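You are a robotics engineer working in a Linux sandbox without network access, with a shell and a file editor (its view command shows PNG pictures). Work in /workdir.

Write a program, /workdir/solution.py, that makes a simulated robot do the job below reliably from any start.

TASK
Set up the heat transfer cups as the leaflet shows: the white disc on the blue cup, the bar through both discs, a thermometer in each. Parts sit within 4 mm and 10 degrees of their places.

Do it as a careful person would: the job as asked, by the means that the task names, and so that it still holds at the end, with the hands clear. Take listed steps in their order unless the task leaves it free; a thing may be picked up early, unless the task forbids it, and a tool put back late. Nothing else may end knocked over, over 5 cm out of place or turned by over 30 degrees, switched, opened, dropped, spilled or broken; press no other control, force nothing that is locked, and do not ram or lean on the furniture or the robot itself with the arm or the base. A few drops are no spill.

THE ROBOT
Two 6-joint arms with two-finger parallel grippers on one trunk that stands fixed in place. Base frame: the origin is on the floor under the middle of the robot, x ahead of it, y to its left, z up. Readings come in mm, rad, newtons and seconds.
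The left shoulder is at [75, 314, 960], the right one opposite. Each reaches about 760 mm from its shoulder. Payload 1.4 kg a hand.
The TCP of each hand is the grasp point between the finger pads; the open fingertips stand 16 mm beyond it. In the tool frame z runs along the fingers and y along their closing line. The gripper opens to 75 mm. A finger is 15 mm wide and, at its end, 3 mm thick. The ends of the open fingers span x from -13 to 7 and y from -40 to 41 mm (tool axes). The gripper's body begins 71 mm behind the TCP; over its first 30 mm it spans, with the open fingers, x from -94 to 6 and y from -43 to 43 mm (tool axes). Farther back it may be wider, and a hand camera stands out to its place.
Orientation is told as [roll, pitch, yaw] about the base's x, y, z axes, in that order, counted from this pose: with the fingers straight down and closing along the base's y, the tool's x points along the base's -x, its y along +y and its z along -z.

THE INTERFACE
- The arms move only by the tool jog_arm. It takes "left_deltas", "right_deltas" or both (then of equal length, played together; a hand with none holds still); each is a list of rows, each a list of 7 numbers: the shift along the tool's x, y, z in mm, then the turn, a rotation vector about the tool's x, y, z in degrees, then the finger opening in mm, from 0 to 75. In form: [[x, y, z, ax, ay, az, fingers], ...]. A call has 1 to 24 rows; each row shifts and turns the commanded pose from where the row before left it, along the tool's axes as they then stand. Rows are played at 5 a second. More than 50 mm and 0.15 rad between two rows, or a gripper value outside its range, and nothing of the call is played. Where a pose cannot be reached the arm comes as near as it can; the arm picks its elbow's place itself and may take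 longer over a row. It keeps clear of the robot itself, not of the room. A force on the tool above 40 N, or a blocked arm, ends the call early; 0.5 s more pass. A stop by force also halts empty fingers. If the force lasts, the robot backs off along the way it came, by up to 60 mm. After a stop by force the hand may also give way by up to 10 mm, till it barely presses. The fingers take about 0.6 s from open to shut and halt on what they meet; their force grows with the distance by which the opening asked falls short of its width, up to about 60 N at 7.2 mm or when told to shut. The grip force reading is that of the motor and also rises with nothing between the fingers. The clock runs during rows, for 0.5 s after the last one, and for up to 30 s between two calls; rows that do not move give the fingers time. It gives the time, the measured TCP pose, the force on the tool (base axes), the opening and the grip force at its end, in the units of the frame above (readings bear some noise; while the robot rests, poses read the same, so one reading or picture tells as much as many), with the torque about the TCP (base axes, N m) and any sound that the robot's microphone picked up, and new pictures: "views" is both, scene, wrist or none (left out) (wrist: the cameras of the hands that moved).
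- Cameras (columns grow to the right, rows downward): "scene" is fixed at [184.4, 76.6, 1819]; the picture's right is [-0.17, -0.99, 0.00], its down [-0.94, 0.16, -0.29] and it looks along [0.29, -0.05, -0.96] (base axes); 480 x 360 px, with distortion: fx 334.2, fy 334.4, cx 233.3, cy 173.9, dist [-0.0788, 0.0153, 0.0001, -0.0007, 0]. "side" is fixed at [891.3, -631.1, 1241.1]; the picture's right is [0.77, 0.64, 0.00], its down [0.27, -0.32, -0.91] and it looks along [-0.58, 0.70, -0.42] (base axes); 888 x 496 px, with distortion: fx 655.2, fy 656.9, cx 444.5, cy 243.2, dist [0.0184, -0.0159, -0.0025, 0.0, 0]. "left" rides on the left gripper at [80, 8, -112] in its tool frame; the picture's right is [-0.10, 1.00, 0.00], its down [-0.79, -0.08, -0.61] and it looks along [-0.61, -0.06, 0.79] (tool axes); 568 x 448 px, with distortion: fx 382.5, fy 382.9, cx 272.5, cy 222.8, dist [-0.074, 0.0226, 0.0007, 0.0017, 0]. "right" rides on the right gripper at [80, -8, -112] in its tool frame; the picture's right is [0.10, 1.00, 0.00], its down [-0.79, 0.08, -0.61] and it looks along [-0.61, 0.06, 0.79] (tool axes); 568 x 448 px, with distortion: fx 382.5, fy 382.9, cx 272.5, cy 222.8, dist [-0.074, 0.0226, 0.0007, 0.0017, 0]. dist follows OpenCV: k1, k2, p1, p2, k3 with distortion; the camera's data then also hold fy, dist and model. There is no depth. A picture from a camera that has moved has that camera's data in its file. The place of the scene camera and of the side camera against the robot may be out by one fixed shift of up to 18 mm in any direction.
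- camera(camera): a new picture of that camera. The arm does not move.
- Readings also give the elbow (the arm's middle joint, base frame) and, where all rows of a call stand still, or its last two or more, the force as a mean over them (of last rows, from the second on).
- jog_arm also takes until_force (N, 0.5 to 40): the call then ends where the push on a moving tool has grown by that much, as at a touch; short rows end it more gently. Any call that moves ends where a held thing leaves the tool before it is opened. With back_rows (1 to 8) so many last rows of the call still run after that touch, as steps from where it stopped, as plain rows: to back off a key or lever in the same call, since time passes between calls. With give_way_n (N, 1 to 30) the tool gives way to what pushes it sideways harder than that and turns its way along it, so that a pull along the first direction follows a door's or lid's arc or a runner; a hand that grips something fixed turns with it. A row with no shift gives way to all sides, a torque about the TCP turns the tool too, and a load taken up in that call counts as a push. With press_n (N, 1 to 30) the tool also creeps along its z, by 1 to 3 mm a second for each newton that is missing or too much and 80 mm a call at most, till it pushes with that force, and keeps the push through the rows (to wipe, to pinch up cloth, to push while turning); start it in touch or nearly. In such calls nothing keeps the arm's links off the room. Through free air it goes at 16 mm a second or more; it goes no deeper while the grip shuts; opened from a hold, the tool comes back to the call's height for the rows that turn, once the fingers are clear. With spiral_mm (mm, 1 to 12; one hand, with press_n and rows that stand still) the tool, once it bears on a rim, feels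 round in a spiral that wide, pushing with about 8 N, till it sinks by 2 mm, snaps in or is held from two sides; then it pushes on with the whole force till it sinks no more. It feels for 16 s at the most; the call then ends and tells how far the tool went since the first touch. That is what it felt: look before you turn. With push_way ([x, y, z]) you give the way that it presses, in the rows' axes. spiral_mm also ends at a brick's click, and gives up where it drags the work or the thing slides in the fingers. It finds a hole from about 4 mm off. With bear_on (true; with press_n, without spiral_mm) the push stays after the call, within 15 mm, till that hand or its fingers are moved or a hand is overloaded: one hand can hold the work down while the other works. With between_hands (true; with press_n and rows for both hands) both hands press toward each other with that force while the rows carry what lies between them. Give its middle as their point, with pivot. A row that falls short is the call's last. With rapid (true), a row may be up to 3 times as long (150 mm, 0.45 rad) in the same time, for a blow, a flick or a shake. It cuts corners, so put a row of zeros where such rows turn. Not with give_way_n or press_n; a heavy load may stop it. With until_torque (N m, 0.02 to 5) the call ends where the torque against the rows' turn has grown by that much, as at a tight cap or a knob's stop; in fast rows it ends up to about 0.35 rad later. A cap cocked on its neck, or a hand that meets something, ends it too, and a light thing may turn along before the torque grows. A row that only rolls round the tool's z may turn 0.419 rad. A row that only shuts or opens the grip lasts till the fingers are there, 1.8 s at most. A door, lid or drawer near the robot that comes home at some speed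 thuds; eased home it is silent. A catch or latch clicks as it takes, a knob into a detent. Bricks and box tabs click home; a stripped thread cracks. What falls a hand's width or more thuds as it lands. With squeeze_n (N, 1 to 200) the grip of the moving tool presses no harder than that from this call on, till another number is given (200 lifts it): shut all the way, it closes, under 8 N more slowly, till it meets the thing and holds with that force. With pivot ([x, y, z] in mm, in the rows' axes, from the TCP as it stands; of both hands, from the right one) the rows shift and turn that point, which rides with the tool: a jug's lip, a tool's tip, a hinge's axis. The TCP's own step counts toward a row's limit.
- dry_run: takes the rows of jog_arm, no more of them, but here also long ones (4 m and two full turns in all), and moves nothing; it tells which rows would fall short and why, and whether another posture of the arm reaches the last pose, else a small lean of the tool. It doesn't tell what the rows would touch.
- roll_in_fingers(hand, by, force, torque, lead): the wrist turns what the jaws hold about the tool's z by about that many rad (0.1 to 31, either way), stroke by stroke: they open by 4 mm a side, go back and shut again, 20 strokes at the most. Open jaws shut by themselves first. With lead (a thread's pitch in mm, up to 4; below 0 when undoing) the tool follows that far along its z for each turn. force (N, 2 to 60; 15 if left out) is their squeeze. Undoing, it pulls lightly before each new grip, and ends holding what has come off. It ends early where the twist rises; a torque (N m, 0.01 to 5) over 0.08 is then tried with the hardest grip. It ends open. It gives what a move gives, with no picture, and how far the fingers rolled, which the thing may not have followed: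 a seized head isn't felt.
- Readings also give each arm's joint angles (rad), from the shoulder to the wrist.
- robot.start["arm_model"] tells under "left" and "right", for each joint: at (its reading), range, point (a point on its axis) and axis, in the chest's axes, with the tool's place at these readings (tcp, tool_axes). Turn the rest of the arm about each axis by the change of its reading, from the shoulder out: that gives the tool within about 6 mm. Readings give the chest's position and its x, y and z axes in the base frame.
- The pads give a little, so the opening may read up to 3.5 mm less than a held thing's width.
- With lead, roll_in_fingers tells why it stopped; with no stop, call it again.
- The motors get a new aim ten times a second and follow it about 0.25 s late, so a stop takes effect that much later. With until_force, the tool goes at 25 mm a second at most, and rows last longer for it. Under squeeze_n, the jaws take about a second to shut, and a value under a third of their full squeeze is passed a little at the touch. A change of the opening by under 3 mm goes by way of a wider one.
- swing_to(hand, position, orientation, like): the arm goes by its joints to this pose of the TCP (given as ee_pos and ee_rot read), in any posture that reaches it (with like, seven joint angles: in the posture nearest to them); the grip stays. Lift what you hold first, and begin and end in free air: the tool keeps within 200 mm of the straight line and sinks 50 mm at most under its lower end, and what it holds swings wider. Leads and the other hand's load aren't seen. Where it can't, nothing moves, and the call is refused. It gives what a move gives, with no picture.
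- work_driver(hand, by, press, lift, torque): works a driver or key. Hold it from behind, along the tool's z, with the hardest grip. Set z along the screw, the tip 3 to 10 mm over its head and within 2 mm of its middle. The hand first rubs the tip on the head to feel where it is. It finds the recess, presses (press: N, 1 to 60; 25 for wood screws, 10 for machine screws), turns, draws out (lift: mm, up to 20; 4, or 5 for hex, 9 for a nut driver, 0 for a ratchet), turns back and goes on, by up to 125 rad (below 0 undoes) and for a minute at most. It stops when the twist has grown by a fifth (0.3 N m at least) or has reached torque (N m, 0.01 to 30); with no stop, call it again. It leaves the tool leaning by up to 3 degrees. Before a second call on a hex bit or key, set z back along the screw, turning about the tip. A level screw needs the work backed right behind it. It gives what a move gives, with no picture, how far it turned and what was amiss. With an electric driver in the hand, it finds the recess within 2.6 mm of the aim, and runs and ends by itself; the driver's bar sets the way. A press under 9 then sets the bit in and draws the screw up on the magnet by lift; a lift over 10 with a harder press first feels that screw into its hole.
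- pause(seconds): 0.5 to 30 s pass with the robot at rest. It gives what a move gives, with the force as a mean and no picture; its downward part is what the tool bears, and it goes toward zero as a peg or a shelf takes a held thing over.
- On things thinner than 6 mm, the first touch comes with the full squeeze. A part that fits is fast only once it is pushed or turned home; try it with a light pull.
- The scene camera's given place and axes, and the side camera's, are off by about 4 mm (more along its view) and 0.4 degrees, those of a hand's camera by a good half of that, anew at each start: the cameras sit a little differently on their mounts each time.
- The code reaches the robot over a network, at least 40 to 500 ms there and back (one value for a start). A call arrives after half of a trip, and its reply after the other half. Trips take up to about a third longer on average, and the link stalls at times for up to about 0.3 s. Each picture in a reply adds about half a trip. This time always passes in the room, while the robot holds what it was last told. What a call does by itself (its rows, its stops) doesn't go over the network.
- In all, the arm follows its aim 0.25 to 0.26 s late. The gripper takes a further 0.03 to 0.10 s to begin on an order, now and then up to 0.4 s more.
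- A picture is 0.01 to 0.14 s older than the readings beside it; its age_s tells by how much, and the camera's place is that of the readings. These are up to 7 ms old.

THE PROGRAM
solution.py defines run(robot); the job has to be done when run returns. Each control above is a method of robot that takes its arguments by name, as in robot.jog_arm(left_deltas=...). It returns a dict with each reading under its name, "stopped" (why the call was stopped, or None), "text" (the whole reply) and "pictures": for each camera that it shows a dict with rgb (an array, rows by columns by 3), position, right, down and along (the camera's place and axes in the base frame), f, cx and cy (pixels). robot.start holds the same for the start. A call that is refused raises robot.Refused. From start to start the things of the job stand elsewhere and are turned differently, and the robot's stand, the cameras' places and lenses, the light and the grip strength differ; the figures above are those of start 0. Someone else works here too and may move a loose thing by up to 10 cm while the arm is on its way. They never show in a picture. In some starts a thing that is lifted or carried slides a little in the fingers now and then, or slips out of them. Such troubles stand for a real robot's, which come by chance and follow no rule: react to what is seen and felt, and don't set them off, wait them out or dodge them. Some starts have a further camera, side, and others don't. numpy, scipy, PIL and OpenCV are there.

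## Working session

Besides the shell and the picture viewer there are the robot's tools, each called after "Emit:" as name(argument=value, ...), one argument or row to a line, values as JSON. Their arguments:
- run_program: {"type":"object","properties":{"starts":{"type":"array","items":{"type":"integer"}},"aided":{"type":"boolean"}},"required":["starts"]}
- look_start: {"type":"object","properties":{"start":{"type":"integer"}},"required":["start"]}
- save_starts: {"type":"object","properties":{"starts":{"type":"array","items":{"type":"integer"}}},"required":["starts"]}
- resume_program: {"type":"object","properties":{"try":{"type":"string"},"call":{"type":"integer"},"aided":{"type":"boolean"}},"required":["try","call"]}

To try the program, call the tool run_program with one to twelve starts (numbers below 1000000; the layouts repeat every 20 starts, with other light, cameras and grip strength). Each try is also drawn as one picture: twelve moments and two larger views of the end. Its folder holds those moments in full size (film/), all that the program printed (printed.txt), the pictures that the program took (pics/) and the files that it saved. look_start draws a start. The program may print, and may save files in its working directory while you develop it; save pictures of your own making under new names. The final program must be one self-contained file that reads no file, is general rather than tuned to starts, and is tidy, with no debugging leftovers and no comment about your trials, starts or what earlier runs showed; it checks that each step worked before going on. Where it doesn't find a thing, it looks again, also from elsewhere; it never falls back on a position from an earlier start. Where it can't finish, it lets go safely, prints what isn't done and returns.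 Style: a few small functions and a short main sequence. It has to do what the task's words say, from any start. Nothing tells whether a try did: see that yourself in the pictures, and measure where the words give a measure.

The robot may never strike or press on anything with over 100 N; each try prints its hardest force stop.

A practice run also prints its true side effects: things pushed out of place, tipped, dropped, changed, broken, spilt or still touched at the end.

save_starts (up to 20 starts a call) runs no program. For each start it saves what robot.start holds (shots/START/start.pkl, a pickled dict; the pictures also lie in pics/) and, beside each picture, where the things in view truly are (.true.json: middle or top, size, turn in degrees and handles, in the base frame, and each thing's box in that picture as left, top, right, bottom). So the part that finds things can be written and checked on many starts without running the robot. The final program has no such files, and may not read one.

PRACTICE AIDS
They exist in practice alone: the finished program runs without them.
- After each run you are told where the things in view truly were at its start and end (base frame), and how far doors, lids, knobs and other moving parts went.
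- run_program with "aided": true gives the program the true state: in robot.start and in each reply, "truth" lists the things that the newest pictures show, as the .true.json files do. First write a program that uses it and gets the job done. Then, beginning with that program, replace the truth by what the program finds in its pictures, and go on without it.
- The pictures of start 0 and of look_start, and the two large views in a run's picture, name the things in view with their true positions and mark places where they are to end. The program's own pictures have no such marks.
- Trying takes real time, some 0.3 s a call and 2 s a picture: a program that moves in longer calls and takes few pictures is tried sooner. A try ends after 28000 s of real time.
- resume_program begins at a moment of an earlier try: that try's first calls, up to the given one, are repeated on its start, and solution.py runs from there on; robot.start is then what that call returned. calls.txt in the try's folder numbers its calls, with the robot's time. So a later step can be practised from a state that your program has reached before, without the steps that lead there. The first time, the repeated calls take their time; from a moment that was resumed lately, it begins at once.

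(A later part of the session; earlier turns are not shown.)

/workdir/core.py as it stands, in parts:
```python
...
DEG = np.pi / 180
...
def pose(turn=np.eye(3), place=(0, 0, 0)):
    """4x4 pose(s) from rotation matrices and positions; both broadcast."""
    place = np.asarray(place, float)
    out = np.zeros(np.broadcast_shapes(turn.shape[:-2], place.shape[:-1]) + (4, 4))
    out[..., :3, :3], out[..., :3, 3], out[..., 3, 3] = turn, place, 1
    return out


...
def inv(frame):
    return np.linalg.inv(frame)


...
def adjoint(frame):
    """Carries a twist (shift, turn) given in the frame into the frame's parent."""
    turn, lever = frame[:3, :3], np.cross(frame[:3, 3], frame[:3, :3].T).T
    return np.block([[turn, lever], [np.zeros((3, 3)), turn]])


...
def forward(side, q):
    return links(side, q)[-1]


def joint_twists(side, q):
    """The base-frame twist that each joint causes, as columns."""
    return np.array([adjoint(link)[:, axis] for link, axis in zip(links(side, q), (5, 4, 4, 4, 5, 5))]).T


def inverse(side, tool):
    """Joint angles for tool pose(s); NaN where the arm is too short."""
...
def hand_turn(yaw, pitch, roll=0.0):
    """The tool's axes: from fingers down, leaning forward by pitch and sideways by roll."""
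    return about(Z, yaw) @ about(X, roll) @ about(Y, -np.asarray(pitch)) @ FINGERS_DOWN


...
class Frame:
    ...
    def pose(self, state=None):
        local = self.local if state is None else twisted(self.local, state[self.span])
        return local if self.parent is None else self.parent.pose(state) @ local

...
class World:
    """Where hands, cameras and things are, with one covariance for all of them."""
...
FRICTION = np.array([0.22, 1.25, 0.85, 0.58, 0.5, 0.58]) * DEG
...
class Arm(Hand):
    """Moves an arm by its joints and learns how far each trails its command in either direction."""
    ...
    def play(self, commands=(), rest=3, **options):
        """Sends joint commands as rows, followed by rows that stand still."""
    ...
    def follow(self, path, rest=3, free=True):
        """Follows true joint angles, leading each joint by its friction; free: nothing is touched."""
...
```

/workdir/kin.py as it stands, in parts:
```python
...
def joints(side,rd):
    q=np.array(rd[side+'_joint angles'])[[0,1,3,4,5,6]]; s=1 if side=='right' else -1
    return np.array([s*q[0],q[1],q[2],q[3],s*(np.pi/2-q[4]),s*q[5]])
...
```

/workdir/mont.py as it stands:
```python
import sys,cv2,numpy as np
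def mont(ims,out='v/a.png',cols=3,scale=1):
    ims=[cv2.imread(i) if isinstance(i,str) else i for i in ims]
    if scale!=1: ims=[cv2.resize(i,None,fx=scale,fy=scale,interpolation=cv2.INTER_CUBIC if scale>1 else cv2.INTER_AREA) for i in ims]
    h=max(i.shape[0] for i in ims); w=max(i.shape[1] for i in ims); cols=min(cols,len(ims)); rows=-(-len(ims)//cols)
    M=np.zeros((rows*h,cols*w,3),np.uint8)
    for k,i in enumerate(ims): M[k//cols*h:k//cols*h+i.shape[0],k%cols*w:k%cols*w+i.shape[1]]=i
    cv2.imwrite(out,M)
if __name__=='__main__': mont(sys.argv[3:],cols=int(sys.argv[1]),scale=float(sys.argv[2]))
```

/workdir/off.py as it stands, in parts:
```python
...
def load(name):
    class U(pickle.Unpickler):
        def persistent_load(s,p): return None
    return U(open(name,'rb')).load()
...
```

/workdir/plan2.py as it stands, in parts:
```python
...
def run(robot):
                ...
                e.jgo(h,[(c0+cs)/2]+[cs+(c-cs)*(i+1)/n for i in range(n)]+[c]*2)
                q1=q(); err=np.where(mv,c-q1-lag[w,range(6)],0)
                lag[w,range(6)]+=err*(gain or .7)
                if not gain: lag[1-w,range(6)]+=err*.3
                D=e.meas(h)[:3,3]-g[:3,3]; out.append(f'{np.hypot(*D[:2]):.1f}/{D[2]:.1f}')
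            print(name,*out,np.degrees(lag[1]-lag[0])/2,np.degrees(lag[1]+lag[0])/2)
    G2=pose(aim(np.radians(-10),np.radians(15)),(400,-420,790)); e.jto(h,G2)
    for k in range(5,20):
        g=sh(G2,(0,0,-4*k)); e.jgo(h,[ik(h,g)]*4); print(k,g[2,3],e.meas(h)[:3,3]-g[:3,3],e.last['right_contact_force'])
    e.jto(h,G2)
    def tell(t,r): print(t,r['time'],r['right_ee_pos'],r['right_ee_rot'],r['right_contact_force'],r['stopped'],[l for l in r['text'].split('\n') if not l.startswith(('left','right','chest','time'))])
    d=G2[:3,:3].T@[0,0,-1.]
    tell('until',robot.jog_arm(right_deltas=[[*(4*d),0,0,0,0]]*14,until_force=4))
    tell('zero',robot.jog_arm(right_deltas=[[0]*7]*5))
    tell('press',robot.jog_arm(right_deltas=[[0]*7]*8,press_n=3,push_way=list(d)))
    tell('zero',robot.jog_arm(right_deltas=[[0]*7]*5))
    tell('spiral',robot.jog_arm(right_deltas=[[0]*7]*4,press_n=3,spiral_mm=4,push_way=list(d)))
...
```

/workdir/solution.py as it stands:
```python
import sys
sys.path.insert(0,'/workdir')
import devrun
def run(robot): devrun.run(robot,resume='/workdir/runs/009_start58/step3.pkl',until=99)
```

View /workdir/v/a.png

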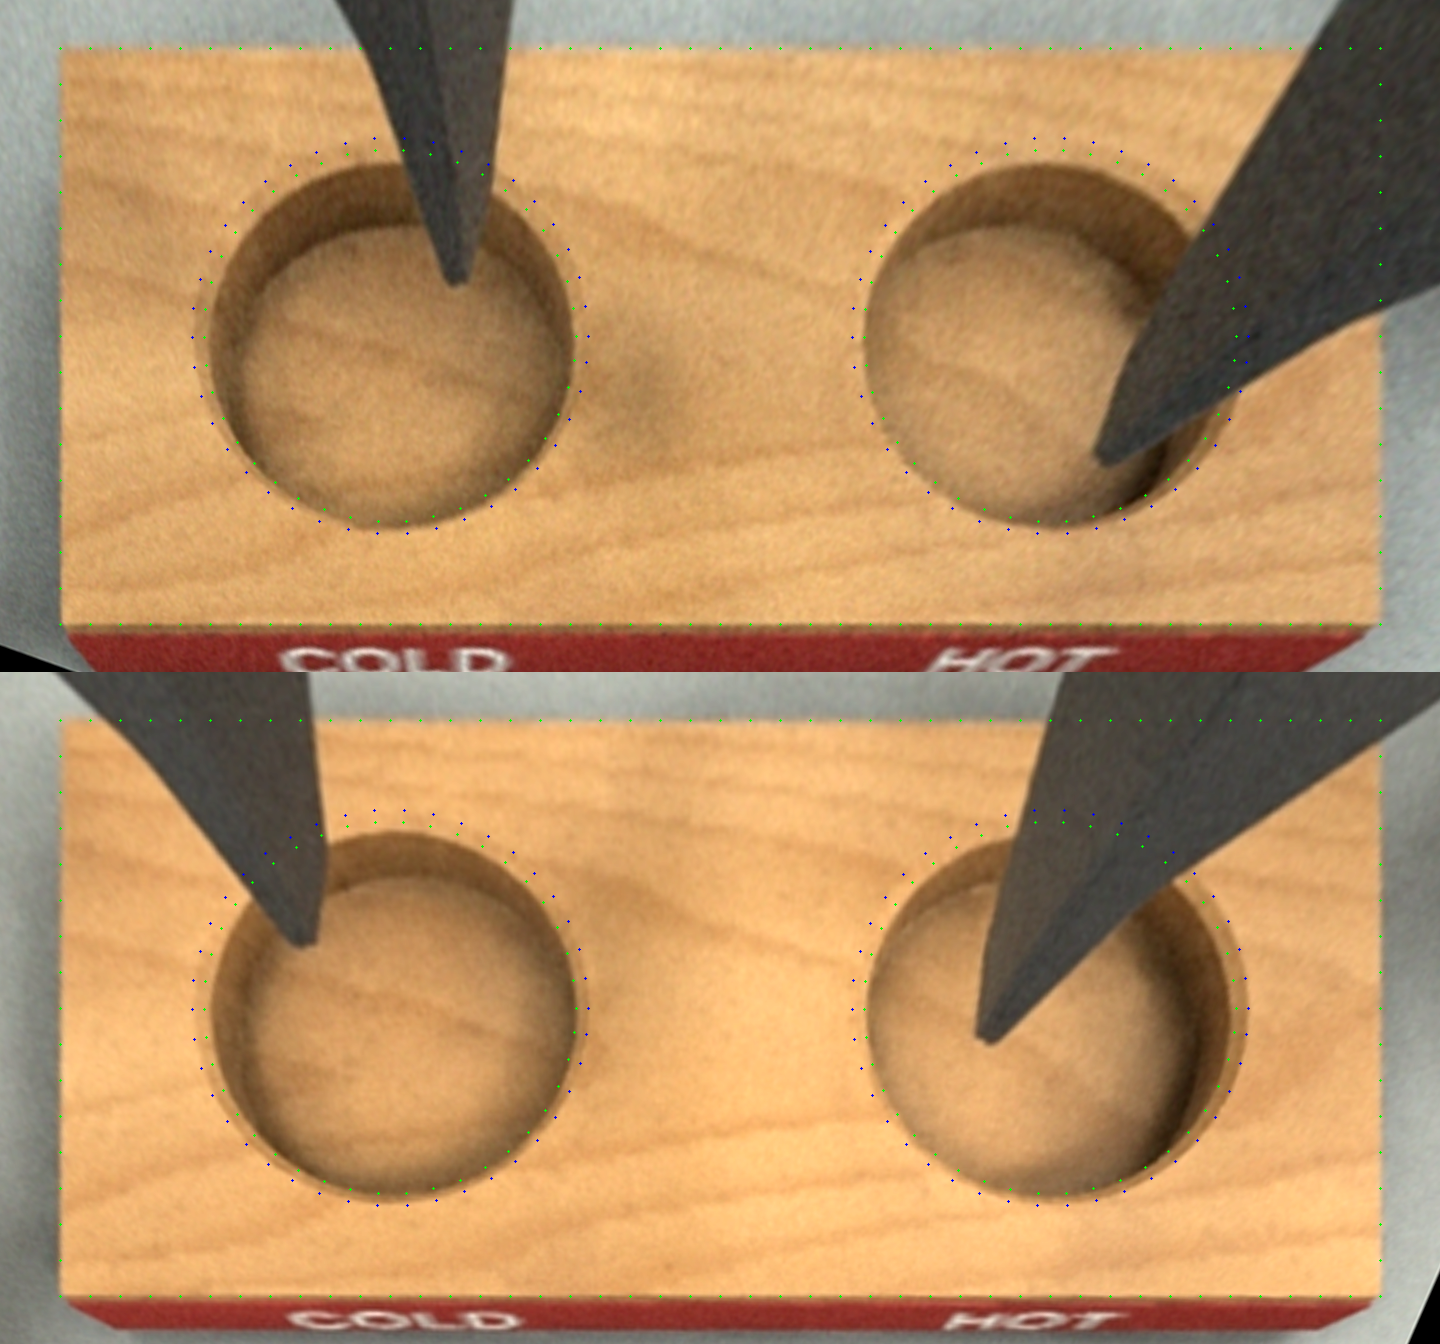

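```bash
cd /workdir && python - <<'E'
import cv2,glob
from mont import mont
def crop(f,x,y,w=190,h=170,g=1.3): return cv2.convertScaleAbs(cv2.resize(cv2.imread('runs/'+f+'.png')[::-1,::-1][y:y+h,x:x+w],None,fx=3,fy=3,interpolation=cv2.INTER_CUBIC),alpha=g)
ims=[crop('009_start58/pics/046_left',150,180),crop('009_start58/pics/126_left',150,170),crop('010_start58/pics/185_right',235,170),
crop('010_start58/pics/285_right',235,170,g=1.1),crop('010_start58/pics/227_left',180,170,g=4),crop('010_start58/pics/211_right',200,220)]
mont(ims,cols=3)
E
```

```text
(no output)
```

View /workdir/v/a.png

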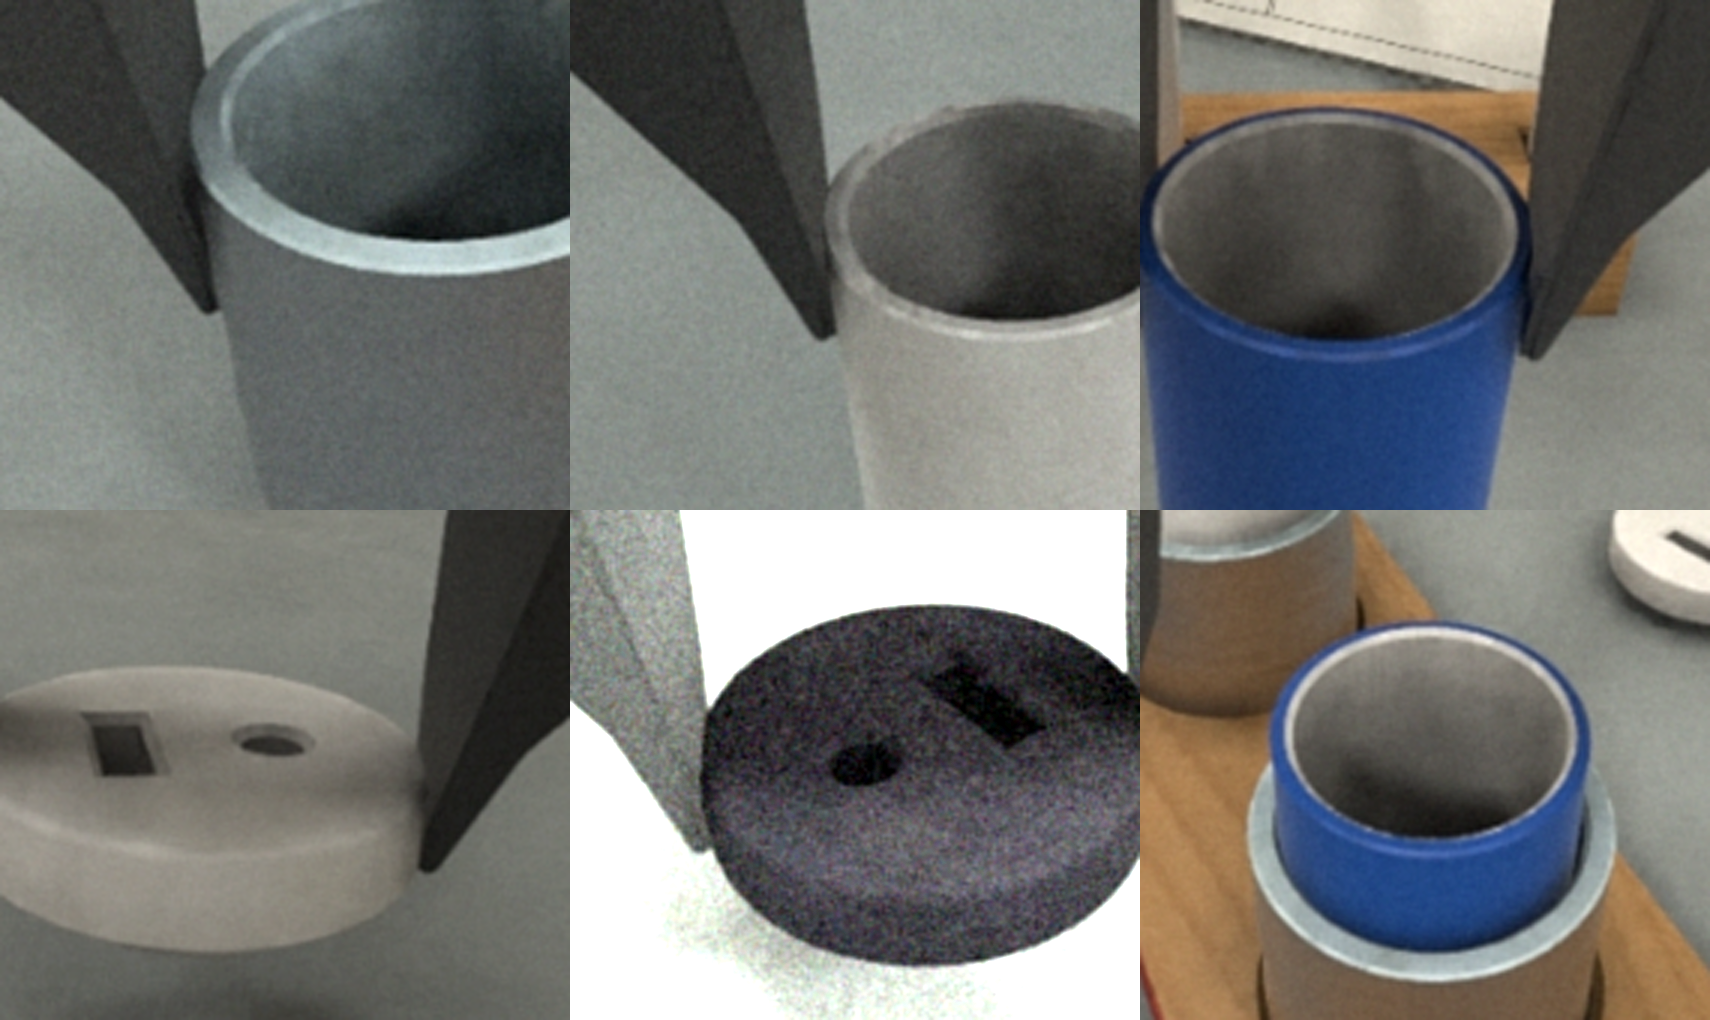

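```bash
cd /workdir && python - <<'E'
import cv2,glob
from mont import mont
def crop(f,x=0,y=0,w=568,h=448,g=1.3,s=1.5): return cv2.convertScaleAbs(cv2.resize(cv2.imread('runs/'+f+'.png')[::-1,::-1][y:y+h,x:x+w],None,fx=s,fy=s,interpolation=cv2.INTER_CUBIC),alpha=g)
P='010_start58/pics/'
ims=[crop(P+'302_right',100,40,400,408),crop(P+'307_right',100,40,400,408),crop(P+'315_right',100,40,400,408),
crop(P+'325_left',160,130,240,240,s=2.5),crop(P+'384_right',100,40,400,408),crop(P+'403_left',100,40,400,408)]
mont(ims,cols=3)
E
```

```text
(no output)
```

View /workdir/v/a.png

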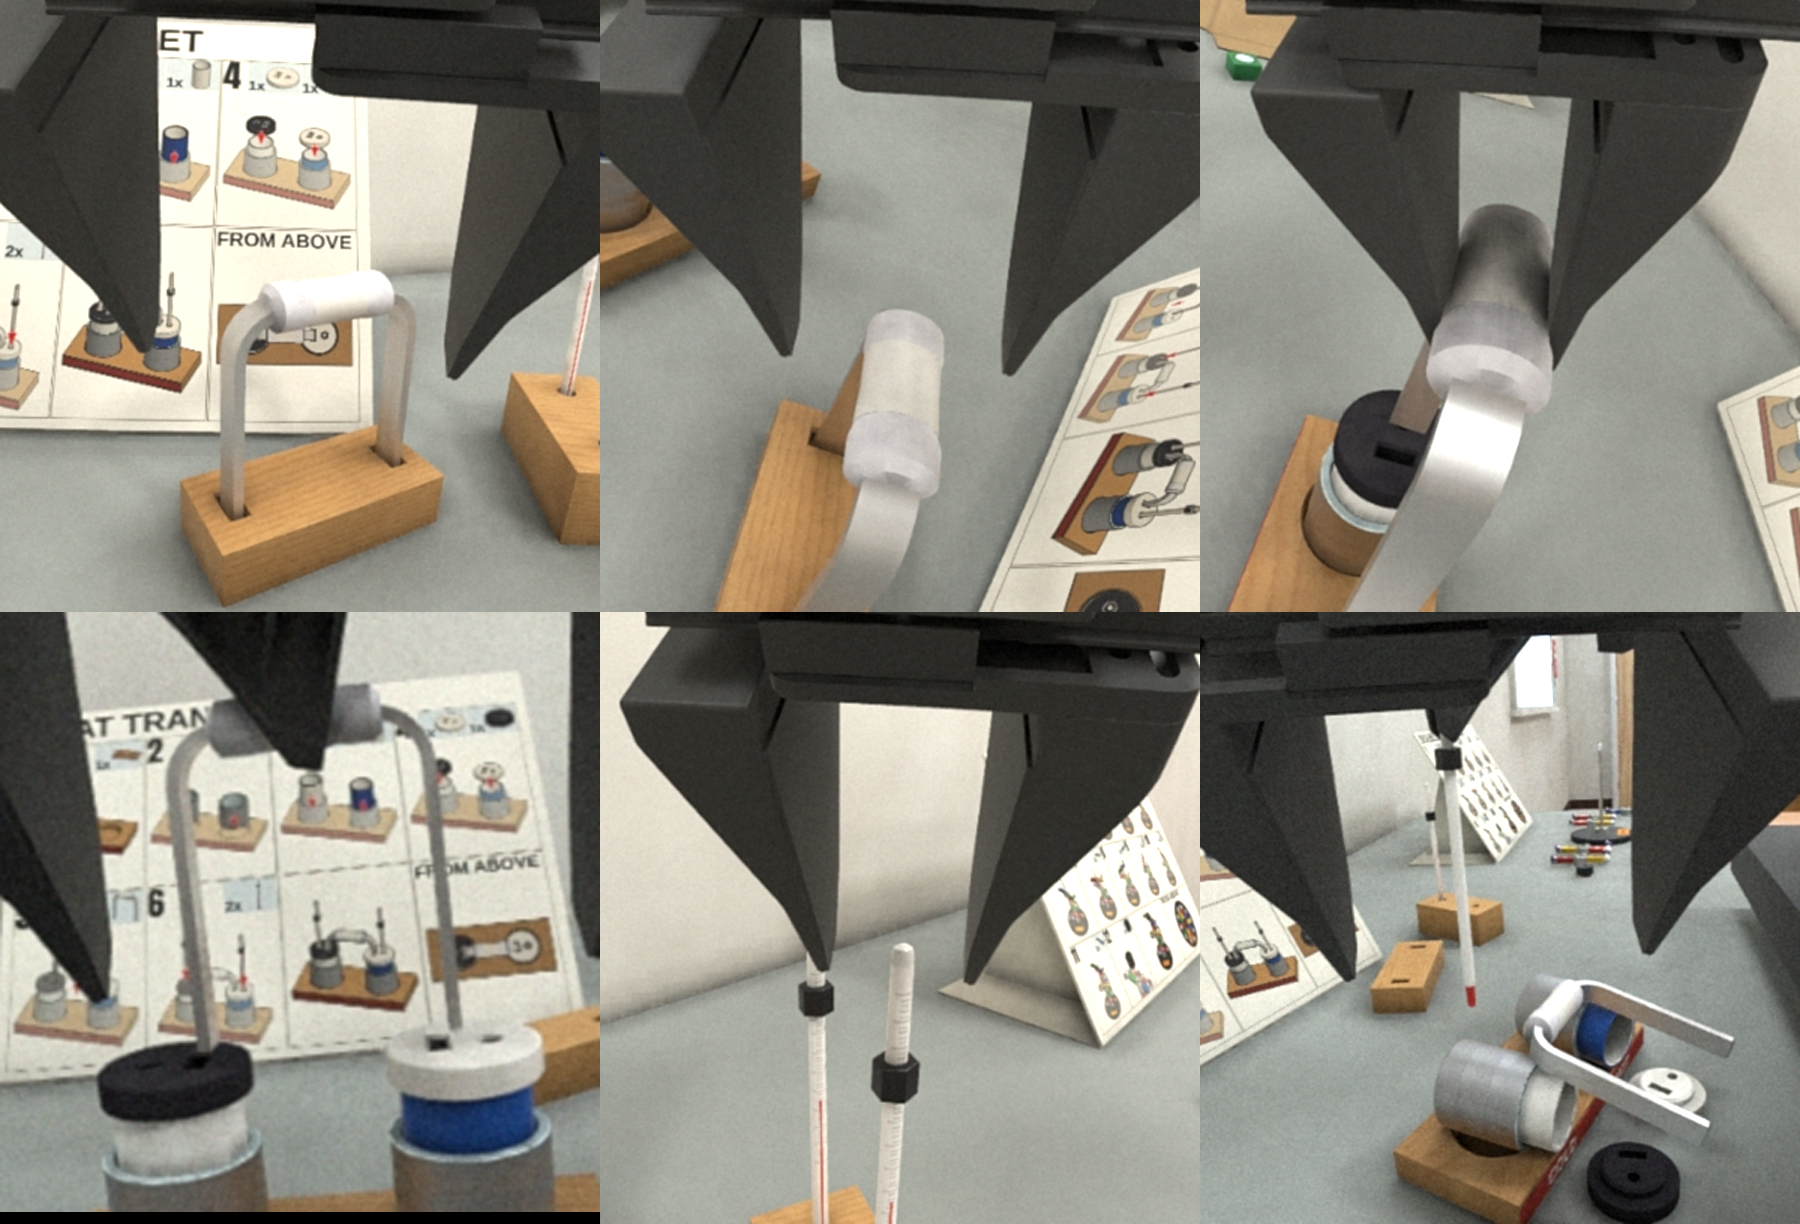

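```bash
cd /workdir && ls runs/007_start58 runs/008_start58 | head -40; cat runs/007_start58/solution.py | head -60; echo ------; cat runs/008_start58/solution.py | head -70; head -c 2500 runs/007_start58/printed.txt
```

```text
runs/007_start58:
calls.txt
film
film.png
pics
printed.txt
solution.py

runs/008_start58:
calls.txt
film
film.png
log.pkl
pics
printed.txt
solution.py
import sys
sys.path.insert(0,'/workdir')
from plan2 import run
------
import sys
sys.path.insert(0,'/workdir')
from plan2 import run
ik vs joints 
fast lag [ 0.04  1.14  0.35 -0.49  0.5   0.31]
[[-1.75 -0.58 -5.4  -0.33  0.68  0.23 -0.13  0.39 -0.17]
 [ 0.54  2.83  0.2   0.46 -0.18  0.21 -0.09 -0.2   0.37]
 [-0.75 -0.55 -0.2   0.   -0.16  0.28 -0.19 -0.26 -0.08]
 [ 0.57 -0.12 -0.3  -0.05 -0.21  0.4  -0.58  0.15  0.  ]
 [ 0.13 -0.14 -0.5  -0.02  0.42 -0.52  0.5   0.03 -0.02]
 [ 2.24 -1.41  3.   -0.02  0.38 -1.25  0.82 -0.13  0.07]
 [-1.83  0.77 -0.5  -0.06 -0.28  0.5  -0.09  0.15 -0.04]
 [ 0.88 -0.5   0.4  -0.06 -0.16  0.17 -0.41  0.1  -0.01]
 [-1.25  2.73 -0.4   0.27 -0.24  0.42  0.05  0.02  0.17]]
mid lag [ 0.4   1.11  0.61 -0.6   0.55  0.65]
[[ 0.5   0.71 -3.3   0.09  0.8  -0.42  0.27  0.08  0.02]
 [-0.81  0.4  -0.6  -0.08 -0.24  0.49 -0.34  0.16  0.12]
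 [-0.98 -1.09  0.6  -0.22 -0.24  0.22 -0.09  0.06 -0.12]
 [ 1.24  1.17  1.1   0.24  0.18 -0.53  0.44 -0.03  0.03]
 [ 0.51 -0.22 -0.4   0.16  0.06  0.02 -0.17 -0.41  0.08]
 [ 1.26  0.9   0.9   0.17 -0.03 -0.15 -0.    0.02  0.09]
 [-1.75 -1.66 -0.5  -0.42  0.06  0.01  0.21  0.26 -0.12]
 [-0.04 -0.89  0.2  -0.17  0.07 -0.15  0.1   0.15 -0.14]
 [-1.3   0.76 -0.7   0.07 -0.37  0.69 -0.42 -0.09 -0.01]]
slow lag [ 0.5   0.84  1.27 -0.99  0.2   0.86]
[[ 0.86  0.64 -1.9   0.16  0.45 -0.23  0.03 -0.1   0.17]
 [ 0.26  0.37  0.2  -0.06  0.06 -0.14  0.13  0.32 -0.14]
 [-0.89 -0.89 -0.4  -0.12 -0.06  0.18 -0.09 -0.1  -0.09]
 [-0.08 -0.25 -0.1  -0.09  0.02 -0.01  0.    0.12 -0.  ]
 [-0.47 -0.36  1.1  -0.12 -0.11 -0.11  0.23  0.12 -0.04]
 [ 0.49  0.11 -0.5   0.08 -0.02  0.15 -0.28 -0.05 -0.11]
 [ 0.76  0.87 -0.2   0.24  0.31 -0.41  0.33 -0.24  0.24]
 [-0.35  0.14  1.3  -0.17 -0.08 -0.2   0.36  0.44 -0.2 ]
 [-0.51 -1.03 -1.1  -0.17 -0.02  0.29 -0.33  0.04 -0.08]]
desc 2 1 [ 0.3  0.  -2. ] [ 0.7  0.3 -4.8] [ 1.3  0.4 -5.7] [ 1.6  0.5 -7.9]
desc 5 1 [ 0.6 -0.1 -3.2] [ 0.2  0.1 -8.6] [ -0.2   0.2 -14.1] [  0.6   0.3 -19.3]
Traceback (most recent call last):
  File "/workdir/plan2.py", line 23, in run
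    e.jgo(h,[top,top]+[c+off*(1-(i+1)/3) for i in range(3)]+[c]*4); M0=e.meas(h); q0=q(); lag=c-q0; out=[]
    ~~~~~^^^^^^^^^^^^^^^^^^^^^^^^^^^^^^^^^^^^^^^^^^^^^^^^^^^^^^^^^
  File "/workdir/ex.py", line 32, in jgo
    for i in range(0,len(rows),24): s.last=s.r.jog_arm(**{h+'_deltas':rows[i:i+24]},**kw)
                                           
```

```bash
cd /workdir && cat > plan3.py <<'E'
from core import *
import pickle
def run(robot):
    w=World(); a=Arm(w,robot,'right'); L=[]
    goal=inverse('right',pose(hand_turn(30*DEG,25*DEG),(380,-120,1010)))
    a.follow(np.linspace(a.joints,goal,14)[1:],rest=4)
    def go(tag,cs,rest=2):
        a.play(cs,rest); L.append((tag,a.command.copy(),a.joints.copy(),np.array(a.reply['right_joint angles']),a.reply['right_contact_force']))
    c0=a.command.copy(); go('start',[])
    for s,n in ((1,20),(-1,26),(1,22)):
        for i in range(n): go('ramp',[a.command+s*np.array([.06,.15,.12,.12,.12,.12])*DEG])
    go('creep',[],10); go('creep',[],10)
    rng=np.random.default_rng(1); mid=goal+np.array([0,-1.2,0,0,0,0])*DEG*0
    for hi,lo,n,hold in ((1.6,.5,12,1),(1.6,.5,8,2),(2.4,.8,12,1)):
        for i in range(9):
            c=mid+rng.normal(size=6)*.25*DEG
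            amp=np.linspace(hi,lo,n)*(-1.)**np.arange(n)
            go(f'dither{hi}/{n}/{hold}',[c+k*FRICTION for k in np.repeat(amp,hold)]+[c],1)
    pickle.dump(L,open('log.pkl','wb'))
E
printf "import sys\nsys.path.insert(0,'/workdir')\nfrom plan3 import run\n" > solution.py
```

```text
(no output)
```

Emit:
run_program(
  starts=[58],
)

```text
start 58: the program ran to its end; ended at 242 s after 99 calls; force stops 0; side effects: none; picture: runs/011_start58/film.png
truly, at the start (base frame, mm): weighted cup holder middle [372.0, 40.0, 752.0], turned -109.0 degrees; small sleeve middle [534.0, 194.0, 770.0], turned -177.0 degrees; small white cup middle [375.0, 219.0, 777.0], turned -141.0 degrees; small black disc middle [539.0, 445.0, 749.0], turned -106.0 degrees; small sleeve middle [244.0, 250.0, 770.0], turned 71.0 degrees; small blue cup middle [354.0, -152.0, 777.0], turned 95.0 degrees; small white disc middle [520.0, 33.0, 749.0], turned 178.0 degrees; small wrapped bar middle [548.0, -147.0, 812.0], turned -81.0 degrees; short thermometer middle [505.0, -302.0, 848.0], turned -113.0 degrees; short thermometer middle [565.0, -325.0, 848.0], turned -113.0 degrees; green and blue rung middle [245.0, -590.0, 753.0], turned -176.0 degrees; thumb nut middle [385.0, -590.0, 749.0], turned -90.0 degrees; green and blue rung middle [245.0, -665.0, 753.0], turned -4.0 degrees; red and yellow rung middle [400.0, -665.0, 753.0], turned 3.0 degrees; drilled block middle [535.0, -311.0, 762.0], turned -113.0 degrees; red and yellow rung middle [245.0, -740.0, 753.0], turned 6.0 degrees
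truly, at the end (base frame, mm): weighted cup holder middle [372.0, 40.0, 752.0], turned -109.0 degrees; small sleeve middle [534.0, 194.0, 770.0], turned -177.0 degrees; small white cup middle [375.0, 219.0, 777.0], turned -141.0 degrees; small black disc middle [539.0, 445.0, 749.0], turned -106.0 degrees; small sleeve middle [244.0, 250.0, 770.0], turned 71.0 degrees; small blue cup middle [354.0, -152.0, 777.0], turned 95.0 degrees; small white disc middle [520.0, 33.0, 749.0], turned 178.0 degrees; small wrapped bar middle [548.0, -147.0, 812.0], turned -81.0 degrees; short thermometer middle [505.0, -302.0, 848.0], turned -113.0 degrees; short thermometer middle [565.0, -325.0, 848.0], turned -113.0 degrees; bar stand middle [548.0, -147.0, 755.0], turned -81.0 degrees; drilled block middle [535.0, -311.0, 762.0], turned -113.0 degrees; heat transfer leaflet middle [764.0, -41.0, 873.0], turned -107.0 degrees
```

```bash
cd /workdir && python - <<'E'
import pickle,numpy as np
import matplotlib; matplotlib.use('Agg')
import matplotlib.pyplot as plt
E
python - <<'E'
import pickle,numpy as np
np.set_printoptions(precision=2,suppress=True,linewidth=170)
L=pickle.load(open('/workdir/runs/011_start58/log.pkl','rb'))
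c0,q0=L[0][1],L[0][2]; D=180/np.pi
for t,c,q,j,F in L: print(t[:16].ljust(16),(c-c0)[[0,2]]*D,'q',(q-q0)*D,'lag',(c-q)*D)
E
```

```text
start            [0. 0.] q [0. 0. 0. 0. 0. 0.] lag [ 0.06  1.01 -1.31 -0.7  -0.07  0.61]
ramp             [0.06 0.12] q [ 0.08  0.2   0.06 -0.2   0.04  0.17] lag [ 0.04  0.96 -1.25 -0.38  0.01  0.56]
ramp             [0.12 0.24] q [ 0.13  0.22  0.01 -0.18  0.    0.38] lag [ 0.05  1.08 -1.08 -0.28  0.17  0.48]
ramp             [0.18 0.36] q [ 0.11  0.58 -0.12 -0.07  0.07  0.73] lag [ 0.12  0.87 -0.83 -0.27  0.22  0.24]
ramp             [0.24 0.48] q [ 0.14  0.6  -0.12 -0.09  0.06  0.76] lag [ 0.15  1.   -0.71 -0.13  0.35  0.34]
ramp             [0.3 0.6] q [ 0.16  0.89 -0.17 -0.04  0.05  0.78] lag [ 0.19  0.87 -0.54 -0.06  0.48  0.44]
ramp             [0.36 0.72] q [ 0.19  0.91 -0.15 -0.08  0.04  0.8 ] lag [ 0.22  1.   -0.44  0.1   0.61  0.53]
ramp             [0.42 0.84] q [ 0.28  1.21 -0.14 -0.1   0.07  0.88] lag [ 0.2   0.85 -0.33  0.24  0.7   0.57]
ramp             [0.48 0.96] q [ 0.25  1.15 -0.05 -0.14  0.54  0.86] lag [ 0.29  1.06 -0.3   0.4   0.35  0.72]
ramp             [0.54 1.08] q [ 0.27  1.44 -0.11 -0.08  0.53  0.88] lag [ 0.33  0.92 -0.13  0.46  0.48  0.82]
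ramp             [0.6 1.2] q [ 0.48  1.43 -0.07 -0.12  0.51  1.33] lag [ 0.18  1.08 -0.04  0.62  0.62  0.48]
ramp             [0.66 1.32] q [ 0.47  1.72 -0.18  0.04  0.63  1.32] lag [0.25 0.94 0.19 0.58 0.62 0.61]
ramp             [0.72 1.44] q [ 0.66  1.69 -0.1  -0.01  0.58  1.45] lag [0.11 1.11 0.23 0.75 0.79 0.6 ]
ramp             [0.78 1.56] q [ 0.73  1.99 -0.11  0.04  0.61  1.52] lag [0.11 0.97 0.36 0.82 0.88 0.66]
ramp             [0.84 1.68] q [ 0.72  2.41 -0.15  0.27  0.82  1.88] lag [0.18 0.7  0.52 0.7  0.79 0.42]
ramp             [0.9 1.8] q [ 0.82  2.49 -0.09  0.42  0.85  1.98] lag [0.14 0.77 0.58 0.68 0.88 0.44]
ramp             [0.96 1.92] q [ 0.81  2.75 -0.1   0.56  1.09  1.97] lag [0.21 0.66 0.71 0.65 0.76 0.56]
ramp             [1.02 2.04] q [0.82 2.75 0.04 0.53 1.28 1.93] lag [0.26 0.81 0.69 0.81 0.69 0.72]
ramp             [1.08 2.16] q [0.92 2.82 0.38 0.64 1.36 2.08] lag [0.22 0.89 0.47 0.82 0.73 0.7 ]
ramp             [1.14 2.28] q [0.91 2.85 0.43 0.58 1.62 2.45] lag [0.29 1.01 0.54 1.   0.59 0.44]
ramp             [1.2 2.4] q [0.88 3.16 0.43 1.01 1.94 2.43] lag [0.37 0.84 0.66 0.69 0.39 0.58]
ramp             [1.14 2.28] q [0.92 3.14 0.47 0.98 1.87 2.47] lag [0.28 0.71 0.5  0.6  0.34 0.43]
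ramp             [1.08 2.16] q [0.91 3.13 0.51 0.96 1.87 2.45] lag [0.23 0.57 0.34 0.5  0.21 0.32]
ramp             [1.02 2.04] q [0.91 3.13 0.53 0.94 1.87 2.45] lag [0.17 0.42 0.2  0.4  0.09 0.2 ]
ramp             [0.96 1.92] q [0.86 3.11 0.55 0.93 1.87 2.46] lag [ 0.16  0.29  0.06  0.29 -0.02  0.07]
ramp             [0.9 1.8] q [0.85 3.09 0.52 0.99 1.87 2.46] lag [ 0.11  0.17 -0.03  0.1  -0.14 -0.04]
ramp             [0.84 1.68] q [0.84 3.07 0.53 0.99 1.88 2.44] lag [ 0.06  0.03 -0.16 -0.01 -0.27 -0.15]
ramp             [0.78 1.56] q [0.91 2.98 0.63 0.87 1.76 2.45] lag [-0.07 -0.03 -0.38 -0.01 -0.27 -0.28]
ramp             [0.72 1.44] q [0.91 3.   0.58 0.91 1.66 2.41] lag [-0.13 -0.2  -0.45 -0.17 -0.29 -0.35]
ramp             [0.66 1.32] q [0.86 3.07 0.49 0.93 1.47 2.46] lag [-0.14 -0.41 -0.48 -0.31 -0.22 -0.52]
ramp             [0.6 1.2] q [0.75 2.99 0.57 0.83 1.5  2.36] lag [-0.09 -0.48 -0.68 -0.33 -0.37 -0.55]
ramp             [0.54 1.08] q [0.75 2.99 0.57 0.82 1.41 2.3 ] lag [-0.15 -0.64 -0.81 -0.44 -0.4  -0.61]
ramp             [0.48 0.96] q [0.69 2.92 0.63 0.74 1.19 2.25] lag [-0.16 -0.71 -0.98 -0.48 -0.3  -0.67]
ramp             [0.42 0.84] q [0.66 2.94 0.53 0.81 1.18 2.28] lag [-0.19 -0.89 -1.   -0.67 -0.41 -0.82]
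ramp             [0.36 0.72] q [0.69 2.98 0.42 0.61 0.71 2.13] lag [-0.27 -1.08 -1.02 -0.59 -0.06 -0.8 ]
ramp             [0.3 0.6] q [0.58 2.85 0.52 0.49 0.83 1.65] lag [-0.22 -1.09 -1.23 -0.59 -0.3  -0.44]
ramp             [0.24 0.48] q [0.48 2.71 0.48 0.44 0.82 1.67] lag [-0.18 -1.1  -1.31 -0.66 -0.41 -0.57]
ramp             [0.18 0.36] q [0.55 2.66 0.15 0.48 0.39 1.73] lag [-0.31 -1.21 -1.1  -0.82 -0.1  -0.75]
ramp             [0.12 0.24] q [0.42 2.45 0.09 0.13 0.55 1.28] lag [-0.24 -1.14 -1.16 -0.6  -0.38 -0.43]
ramp             [0.06 0.12] q [ 0.42  1.9   0.14 -0.29  0.51  1.34] lag [-0.31 -0.74 -1.33 -0.29 -0.46 -0.6 ]
ramp             [0. 0.] q [ 0.4   1.94  0.05 -0.34  0.25  1.26] lag [-0.35 -0.93 -1.36 -0.36 -0.33 -0.65]
ramp             [-0.06 -0.12] q [ 0.39  1.91 -0.49 -0.35  0.25  1.25] lag [-0.4  -1.06 -0.94 -0.47 -0.44 -0.76]
ramp             [-0.12 -0.24] q [ 0.36  1.84 -0.45 -0.43 -0.    1.17] lag [-0.43 -1.13 -1.1  -0.51 -0.31 -0.8 ]
ramp             [-0.18 -0.36] q [ 0.28  1.86 -0.96 -0.34 -0.04  0.99] lag [-0.4  -1.31 -0.71 -0.72 -0.39 -0.73]
ramp             [-0.24 -0.48] q [ 0.29  1.77 -1.02 -0.36 -0.27  1.  ] lag [-0.47 -1.36 -0.77 -0.82 -0.28 -0.86]
ramp             [-0.3 -0.6] q [ 0.26  1.12 -0.88 -0.87 -0.42  0.92] lag [-0.51 -0.86 -1.03 -0.43 -0.25 -0.9 ]
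ramp             [-0.36 -0.72] q [ 0.02  1.19 -1.16 -0.72 -0.43  0.7 ] lag [-0.33 -1.08 -0.87 -0.7  -0.36 -0.81]
ramp             [-0.3 -0.6] q [ 0.04  1.2  -1.22 -0.68 -0.44  0.71] lag [-0.28 -0.95 -0.69 -0.63 -0.23 -0.7 ]
ramp             [-0.24 -0.48] q [ 0.06  1.17 -1.2  -0.78 -0.42  0.68] lag [-0.24 -0.77 -0.59 -0.4  -0.13 -0.55]
ramp             [-0.18 -0.36] q [ 0.06  1.17 -1.23 -0.75 -0.42  0.68] lag [-0.18 -0.62 -0.44 -0.31 -0.01 -0.43]
ramp             [-0.12 -0.24] q [ 0.15  1.14 -1.21 -0.74 -0.46  0.76] lag [-0.21 -0.44 -0.34 -0.2   0.15 -0.39]
ramp             [-0.06 -0.12] q [ 0.18  1.15 -1.24 -0.71 -0.42  0.69] lag [-0.18 -0.29 -0.19 -0.11  0.23 -0.19]
ramp             [0. 0.] q [ 0.13  1.15 -1.24 -0.71 -0.34  0.75] lag [-0.07 -0.14 -0.07  0.01  0.27 -0.13]
ramp             [0.06 0.12] q [ 0.15  1.15 -1.23 -0.74 -0.34  0.76] lag [-0.03  0.    0.04  0.15  0.39 -0.03]
ramp             [0.12 0.24] q [ 0.19  1.14 -1.14 -0.81 -0.26  0.7 ] lag [-0.01  0.17  0.07  0.35  0.43  0.16]
ramp             [0.18 0.36] q [ 0.21  1.25 -1.29 -0.65 -0.23  0.76] lag [0.03 0.21 0.34 0.31 0.52 0.21]
ramp             [0.24 0.48] q [ 0.22  1.14 -1.13 -0.76 -0.06  0.78] lag [0.08 0.47 0.3  0.54 0.47 0.32]
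ramp             [0.3 0.6] q [ 0.3   1.23 -1.24 -0.63 -0.05  0.74] lag [0.06 0.53 0.53 0.52 0.58 0.47]
ramp             [0.36 0.72] q [ 0.38  1.21 -1.1  -0.63 -0.02  0.81] lag [0.04 0.7  0.51 0.65 0.67 0.52]
ramp             [0.42 0.84] q [ 0.38  1.22 -1.09 -0.48  0.2   0.82] lag [0.09 0.83 0.62 0.62 0.57 0.63]
ramp             [0.48 0.96] q [ 0.34  1.2  -0.82 -0.51  0.29  1.14] lag [0.2  1.01 0.47 0.77 0.6  0.43]
ramp             [0.54 1.08] q [ 0.38  1.2  -0.37 -0.57  0.39  1.19] lag [0.21 1.15 0.14 0.95 0.62 0.51]
ramp             [0.6 1.2] q [ 0.38  1.37 -0.33 -0.6   0.45  1.19] lag [0.27 1.14 0.21 1.1  0.68 0.63]
ramp             [0.66 1.32] q [ 0.38  1.89 -0.38 -0.04  0.68  1.19] lag [0.34 0.77 0.39 0.66 0.57 0.74]
ramp             [0.72 1.44] q [ 0.66  1.89 -0.37 -0.    0.66  1.39] lag [0.12 0.91 0.5  0.74 0.71 0.66]
ramp             [0.78 1.56] q [ 0.72  1.91 -0.33  0.04  0.75  1.87] lag [0.12 1.05 0.58 0.81 0.74 0.3 ]
ramp             [0.84 1.68] q [ 0.7   2.42 -0.29  0.17  1.11  1.86] lag [0.2  0.69 0.66 0.81 0.5  0.43]
ramp             [0.9 1.8] q [0.71 2.43 0.19 0.19 1.28 1.77] lag [0.25 0.83 0.3  0.91 0.45 0.64]
ramp             [0.96 1.92] q [0.74 2.49 0.17 0.26 1.44 1.8 ] lag [0.28 0.91 0.44 0.96 0.41 0.74]
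creep            [0.96 1.92] q [0.79 2.53 0.15 0.36 1.42 1.84] lag [0.23 0.88 0.46 0.86 0.43 0.69]
creep            [0.96 1.92] q [0.81 2.47 0.31 0.25 1.42 1.87] lag [0.21 0.94 0.3  0.96 0.43 0.67]
dither1.6/12/1   [-0.13  0.93] q [ 0.18 -0.09 -0.21 -0.22 -0.07  0.43] lag [-0.25  0.05 -0.17 -0.22 -0.22 -0.28]
dither1.6/12/1   [-0.35  0.94] q [ 0.04 -0.07 -0.04 -0.35 -0.46  0.51] lag [-0.34 -0.03 -0.33  0.31 -0.06 -0.34]
dither1.6/12/1   [-0.4   0.73] q [-0.35  0.09 -0.26  0.05 -0.43  0.2 ] lag [ 0.01 -0.38 -0.32 -0.02 -0.08 -0.24]
dither1.6/12/1   [-0.42  0.85] q [-0.31 -0.16 -0.14 -0.11 -0.33  0.24] lag [-0.05 -0.15 -0.32 -0.08  0.14  0.05]
dither1.6/12/1   [-0.9   0.81] q [-0.81 -0.6  -0.32 -0.06 -0.39  0.25] lag [-0.03 -0.12 -0.19 -0.16 -0.07 -0.17]
dither1.6/12/1   [0.31 0.76] q [ 0.05 -0.31 -0.37  0.16 -0.35  0.15] lag [ 0.32 -0.21 -0.19  0.23 -0.01  0.05]
dither1.6/12/1   [-0.35  0.89] q [-0.19 -0.4  -0.38  0.14 -0.67 -0.01] lag [-0.1  -0.26 -0.04 -0.23 -0.15 -0.13]
dither1.6/12/1   [-0.24  0.83] q [-0.2  -0.54 -0.38  0.11 -0.72 -0.02] lag [ 0.02  0.06 -0.11 -0.21  0.21 -0.07]
dither1.6/12/1   [-0.07  0.93] q [-0.05 -0.23 -0.06 -0.34 -0.6  -0.04] lag [ 0.03  0.21 -0.32  0.01  0.27 -0.05]
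dither1.6/8/2    [-0.    1.08] q [-0.05 -0.52 -0.08 -0.04 -0.72 -0.15] lag [ 0.11  0.   -0.15 -0.09 -0.11  0.1 ]
dither1.6/8/2    [-0.21  0.6 ] q [-0.08 -0.15 -0.64 -0.31 -0.53 -0.07] lag [-0.07 -0.03 -0.07 -0.09  0.06 -0.01]
dither1.6/8/2    [-0.16  0.44] q [-0.12  0.01 -0.77  0.13 -0.17 -0.1 ] lag [ 0.01 -0.06 -0.1  -0.19 -0.04  0.06]
dither1.6/8/2    [-0.42  0.91] q [-0.47 -0.3  -0.13 -0.09 -0.5  -0.63] lag [ 0.11  0.24 -0.26  0.2  -0.1   0.3 ]
dither1.6/8/2    [-0.25  1.04] q [-0.27 -0.16 -0.37 -0.23 -1.08 -0.24] lag [ 0.08 -0.2   0.1   0.16  0.15 -0.03]
dither1.6/8/2    [0.   0.69] q [ 0.07  0.17 -0.51 -0.19 -0.61  0.23] lag [-0.02 -0.24 -0.11  0.06  0.2  -0.07]
dither1.6/8/2    [-0.    0.83] q [ 0.1  -0.25 -0.07 -0.19 -0.22 -0.64] lag [-0.04  0.07 -0.41  0.01 -0.04  0.11]
dither1.6/8/2    [-0.25  0.49] q [-0.1   0.2  -0.81 -0.15 -0.57  0.38] lag [-0.09 -0.44 -0.01  0.11 -0.12 -0.13]
dither1.6/8/2    [-0.25  1.15] q [-0.16 -0.07  0.22 -0.16 -0.68 -0.14] lag [-0.04 -0.   -0.38  0.13 -0.06 -0.2 ]
dither2.4/12/1   [0.22 0.68] q [ 0.   -0.15 -0.67  0.01 -0.58  0.16] lag [ 0.28 -0.12  0.03 -0.09  0.01  0.09]
dither2.4/12/1   [-0.21  0.67] q [-0.15 -0.11 -0.37  0.07 -0.72 -0.03] lag [-0.   -0.13 -0.27 -0.08 -0.05  0.23]
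dither2.4/12/1   [0.16 0.23] q [ 0.08 -0.34 -1.18  0.21 -0.01 -0.17] lag [ 0.13 -0.28  0.1  -0.18  0.13 -0.04]
dither2.4/12/1   [-0.53  0.64] q [-0.4  -0.21 -0.54 -0.17 -0.51  0.27] lag [-0.08  0.11 -0.13 -0.08 -0.09 -0.1 ]
dither2.4/12/1   [-0.32  0.81] q [-0.32 -0.28 -0.03 -0.45 -0.73 -0.13] lag [ 0.06  0.11 -0.48  0.11  0.13 -0.07]
dither2.4/12/1   [-0.22  0.58] q [-0.15 -0.42 -0.6   0.1  -0.44 -0.13] lag [-0.02 -0.1  -0.14  0.14 -0.09  0.15]
dither2.4/12/1   [-0.09  0.79] q [-0.02 -0.34 -0.47  0.05 -0.57 -0.12] lag [-0.01 -0.01 -0.05 -0.07  0.12 -0.14]
dither2.4/12/1   [-0.01  0.59] q [-0.1  -0.53 -0.31 -0.31 -0.52  0.28] lag [ 0.15  0.14 -0.42 -0.03 -0.1   0.16]
dither2.4/12/1   [-0.51  0.32] q [-0.43 -0.39 -0.56 -0.2  -0.16 -0.23] lag [-0.03  0.19 -0.44  0.08 -0.13  0.2 ]Traceback (most recent call last):
  File "<stdin>", line 2, in <module>
ModuleNotFoundError: No module named 'matplotlib'
```

```bash
cd /workdir && python - <<'E'
from dbg import *
L=pickle.load(open('/workdir/runs/011_start58/log.pkl','rb'))
A=[];B=[]
for t,c,q,j,F in L:
    T=forward('right',q); J=adjoint(pose(place=-T[:3,3]))@joint_twists('right',q); J[:3]/=1000
    M=np.linalg.inv(J.T)[:3]
    A.append(np.c_[M*(c-q),np.eye(3)]); B.append(F)
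A=np.vstack(A);B=np.concatenate(B); k=np.linalg.lstsq(A,B,rcond=None)[0]; print(k,np.std(A@k-B),np.std(B))
print(J, L[0][2]/DEG)
print(np.array([l[4] for l in L[:70:4]]))
print(np.array([(l[3]-L[0][3])/DEG for l in L[:24]]))
E
```

```text
[  7.23 -13.15 -12.18   6.26  -5.95 -14.97   0.14   0.05   0.08] 0.6325475684060993 0.8098662312435783
[[-0.18  0.05 -0.18 -0.21 -0.08 -0.02]
 [ 0.32  0.02 -0.1  -0.11  0.15  0.04]
 [ 0.   -0.35 -0.31 -0.06  0.    0.  ]
 [ 0.   -0.49 -0.49 -0.49  0.79  0.37]
 [ 0.    0.87  0.87  0.87  0.44  0.22]
 [ 1.    0.    0.    0.    0.43 -0.9 ]] [29.46  7.74 91.12 56.97  0.82 -0.67]
[[-2.3 -2.1 -2.2]
 [-1.1 -0.7  0.1]
 [ 0.6  0.   0.2]
 [-0.2  0.1  0.6]
 [-0.7 -0.3 -0.2]
 [-0.2 -0.1  0.5]
 [ 1.5  0.2  0.4]
 [ 0.3  0.2 -0.8]
 [ 0.1  0.8  0.2]
 [-0.1  0.1 -1.5]
 [ 0.   1.2 -1. ]
 [ 0.1 -0.2 -2. ]
 [ 0.4  0.7  0.1]
 [ 0.1 -0.4  0. ]
 [-1.1  0.  -0.3]
 [-0.1 -0.2  1.1]
 [ 0.9 -0.5  0.6]
 [-0.5  0.5  0.6]]
[[ 0.    0.    0.    0.    0.    0.    0.  ]
 [ 0.    0.23  0.   -0.11  0.   -0.11  0.17]
 [ 0.    0.23  0.   -0.11  0.   -0.11  0.4 ]
 [ 0.11  0.52  0.   -0.23  0.   -0.11  0.8 ]
 [ 0.11  0.52  0.   -0.23  0.   -0.11  0.8 ]
 [ 0.11  0.8   0.   -0.23  0.   -0.11  0.8 ]
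 [ 0.11  0.8   0.   -0.23  0.   -0.11  0.8 ]
 [ 0.17  1.2   0.   -0.29  0.   -0.11  0.86]
 [ 0.17  1.2   0.   -0.23  0.   -0.52  0.86]
 [ 0.17  1.43  0.   -0.23  0.   -0.52  0.86]
 [ 0.4   1.43  0.   -0.23  0.   -0.52  1.38]
 [ 0.52  1.6   0.   -0.23  0.11 -0.63  1.38]
 [ 0.57  1.6   0.   -0.23  0.11 -0.63  1.49]
 [ 0.69  1.89  0.   -0.23  0.11 -0.69  1.49]
 [ 0.69  2.29  0.   -0.23  0.29 -0.8   1.89]
 [ 0.69  2.41  0.   -0.23  0.63 -0.92  2.01]
 [ 0.8   2.69  0.   -0.23  0.63 -1.09  2.01]
 [ 0.8   2.69  0.    0.    0.63 -1.32  2.01]
 [ 0.8   2.69  0.    0.4   0.63 -1.43  2.06]
 [ 0.92  2.69  0.    0.4   0.69 -1.6   2.46]
 [ 0.92  2.98  0.    0.4   1.03 -1.89  2.46]
 [ 0.92  2.98  0.    0.4   1.03 -1.89  2.46]
 [ 0.92  2.98  0.    0.4   1.03 -1.89  2.46]
 [ 0.92  2.98  0.    0.4   1.03 -1.89  2.46]]
```

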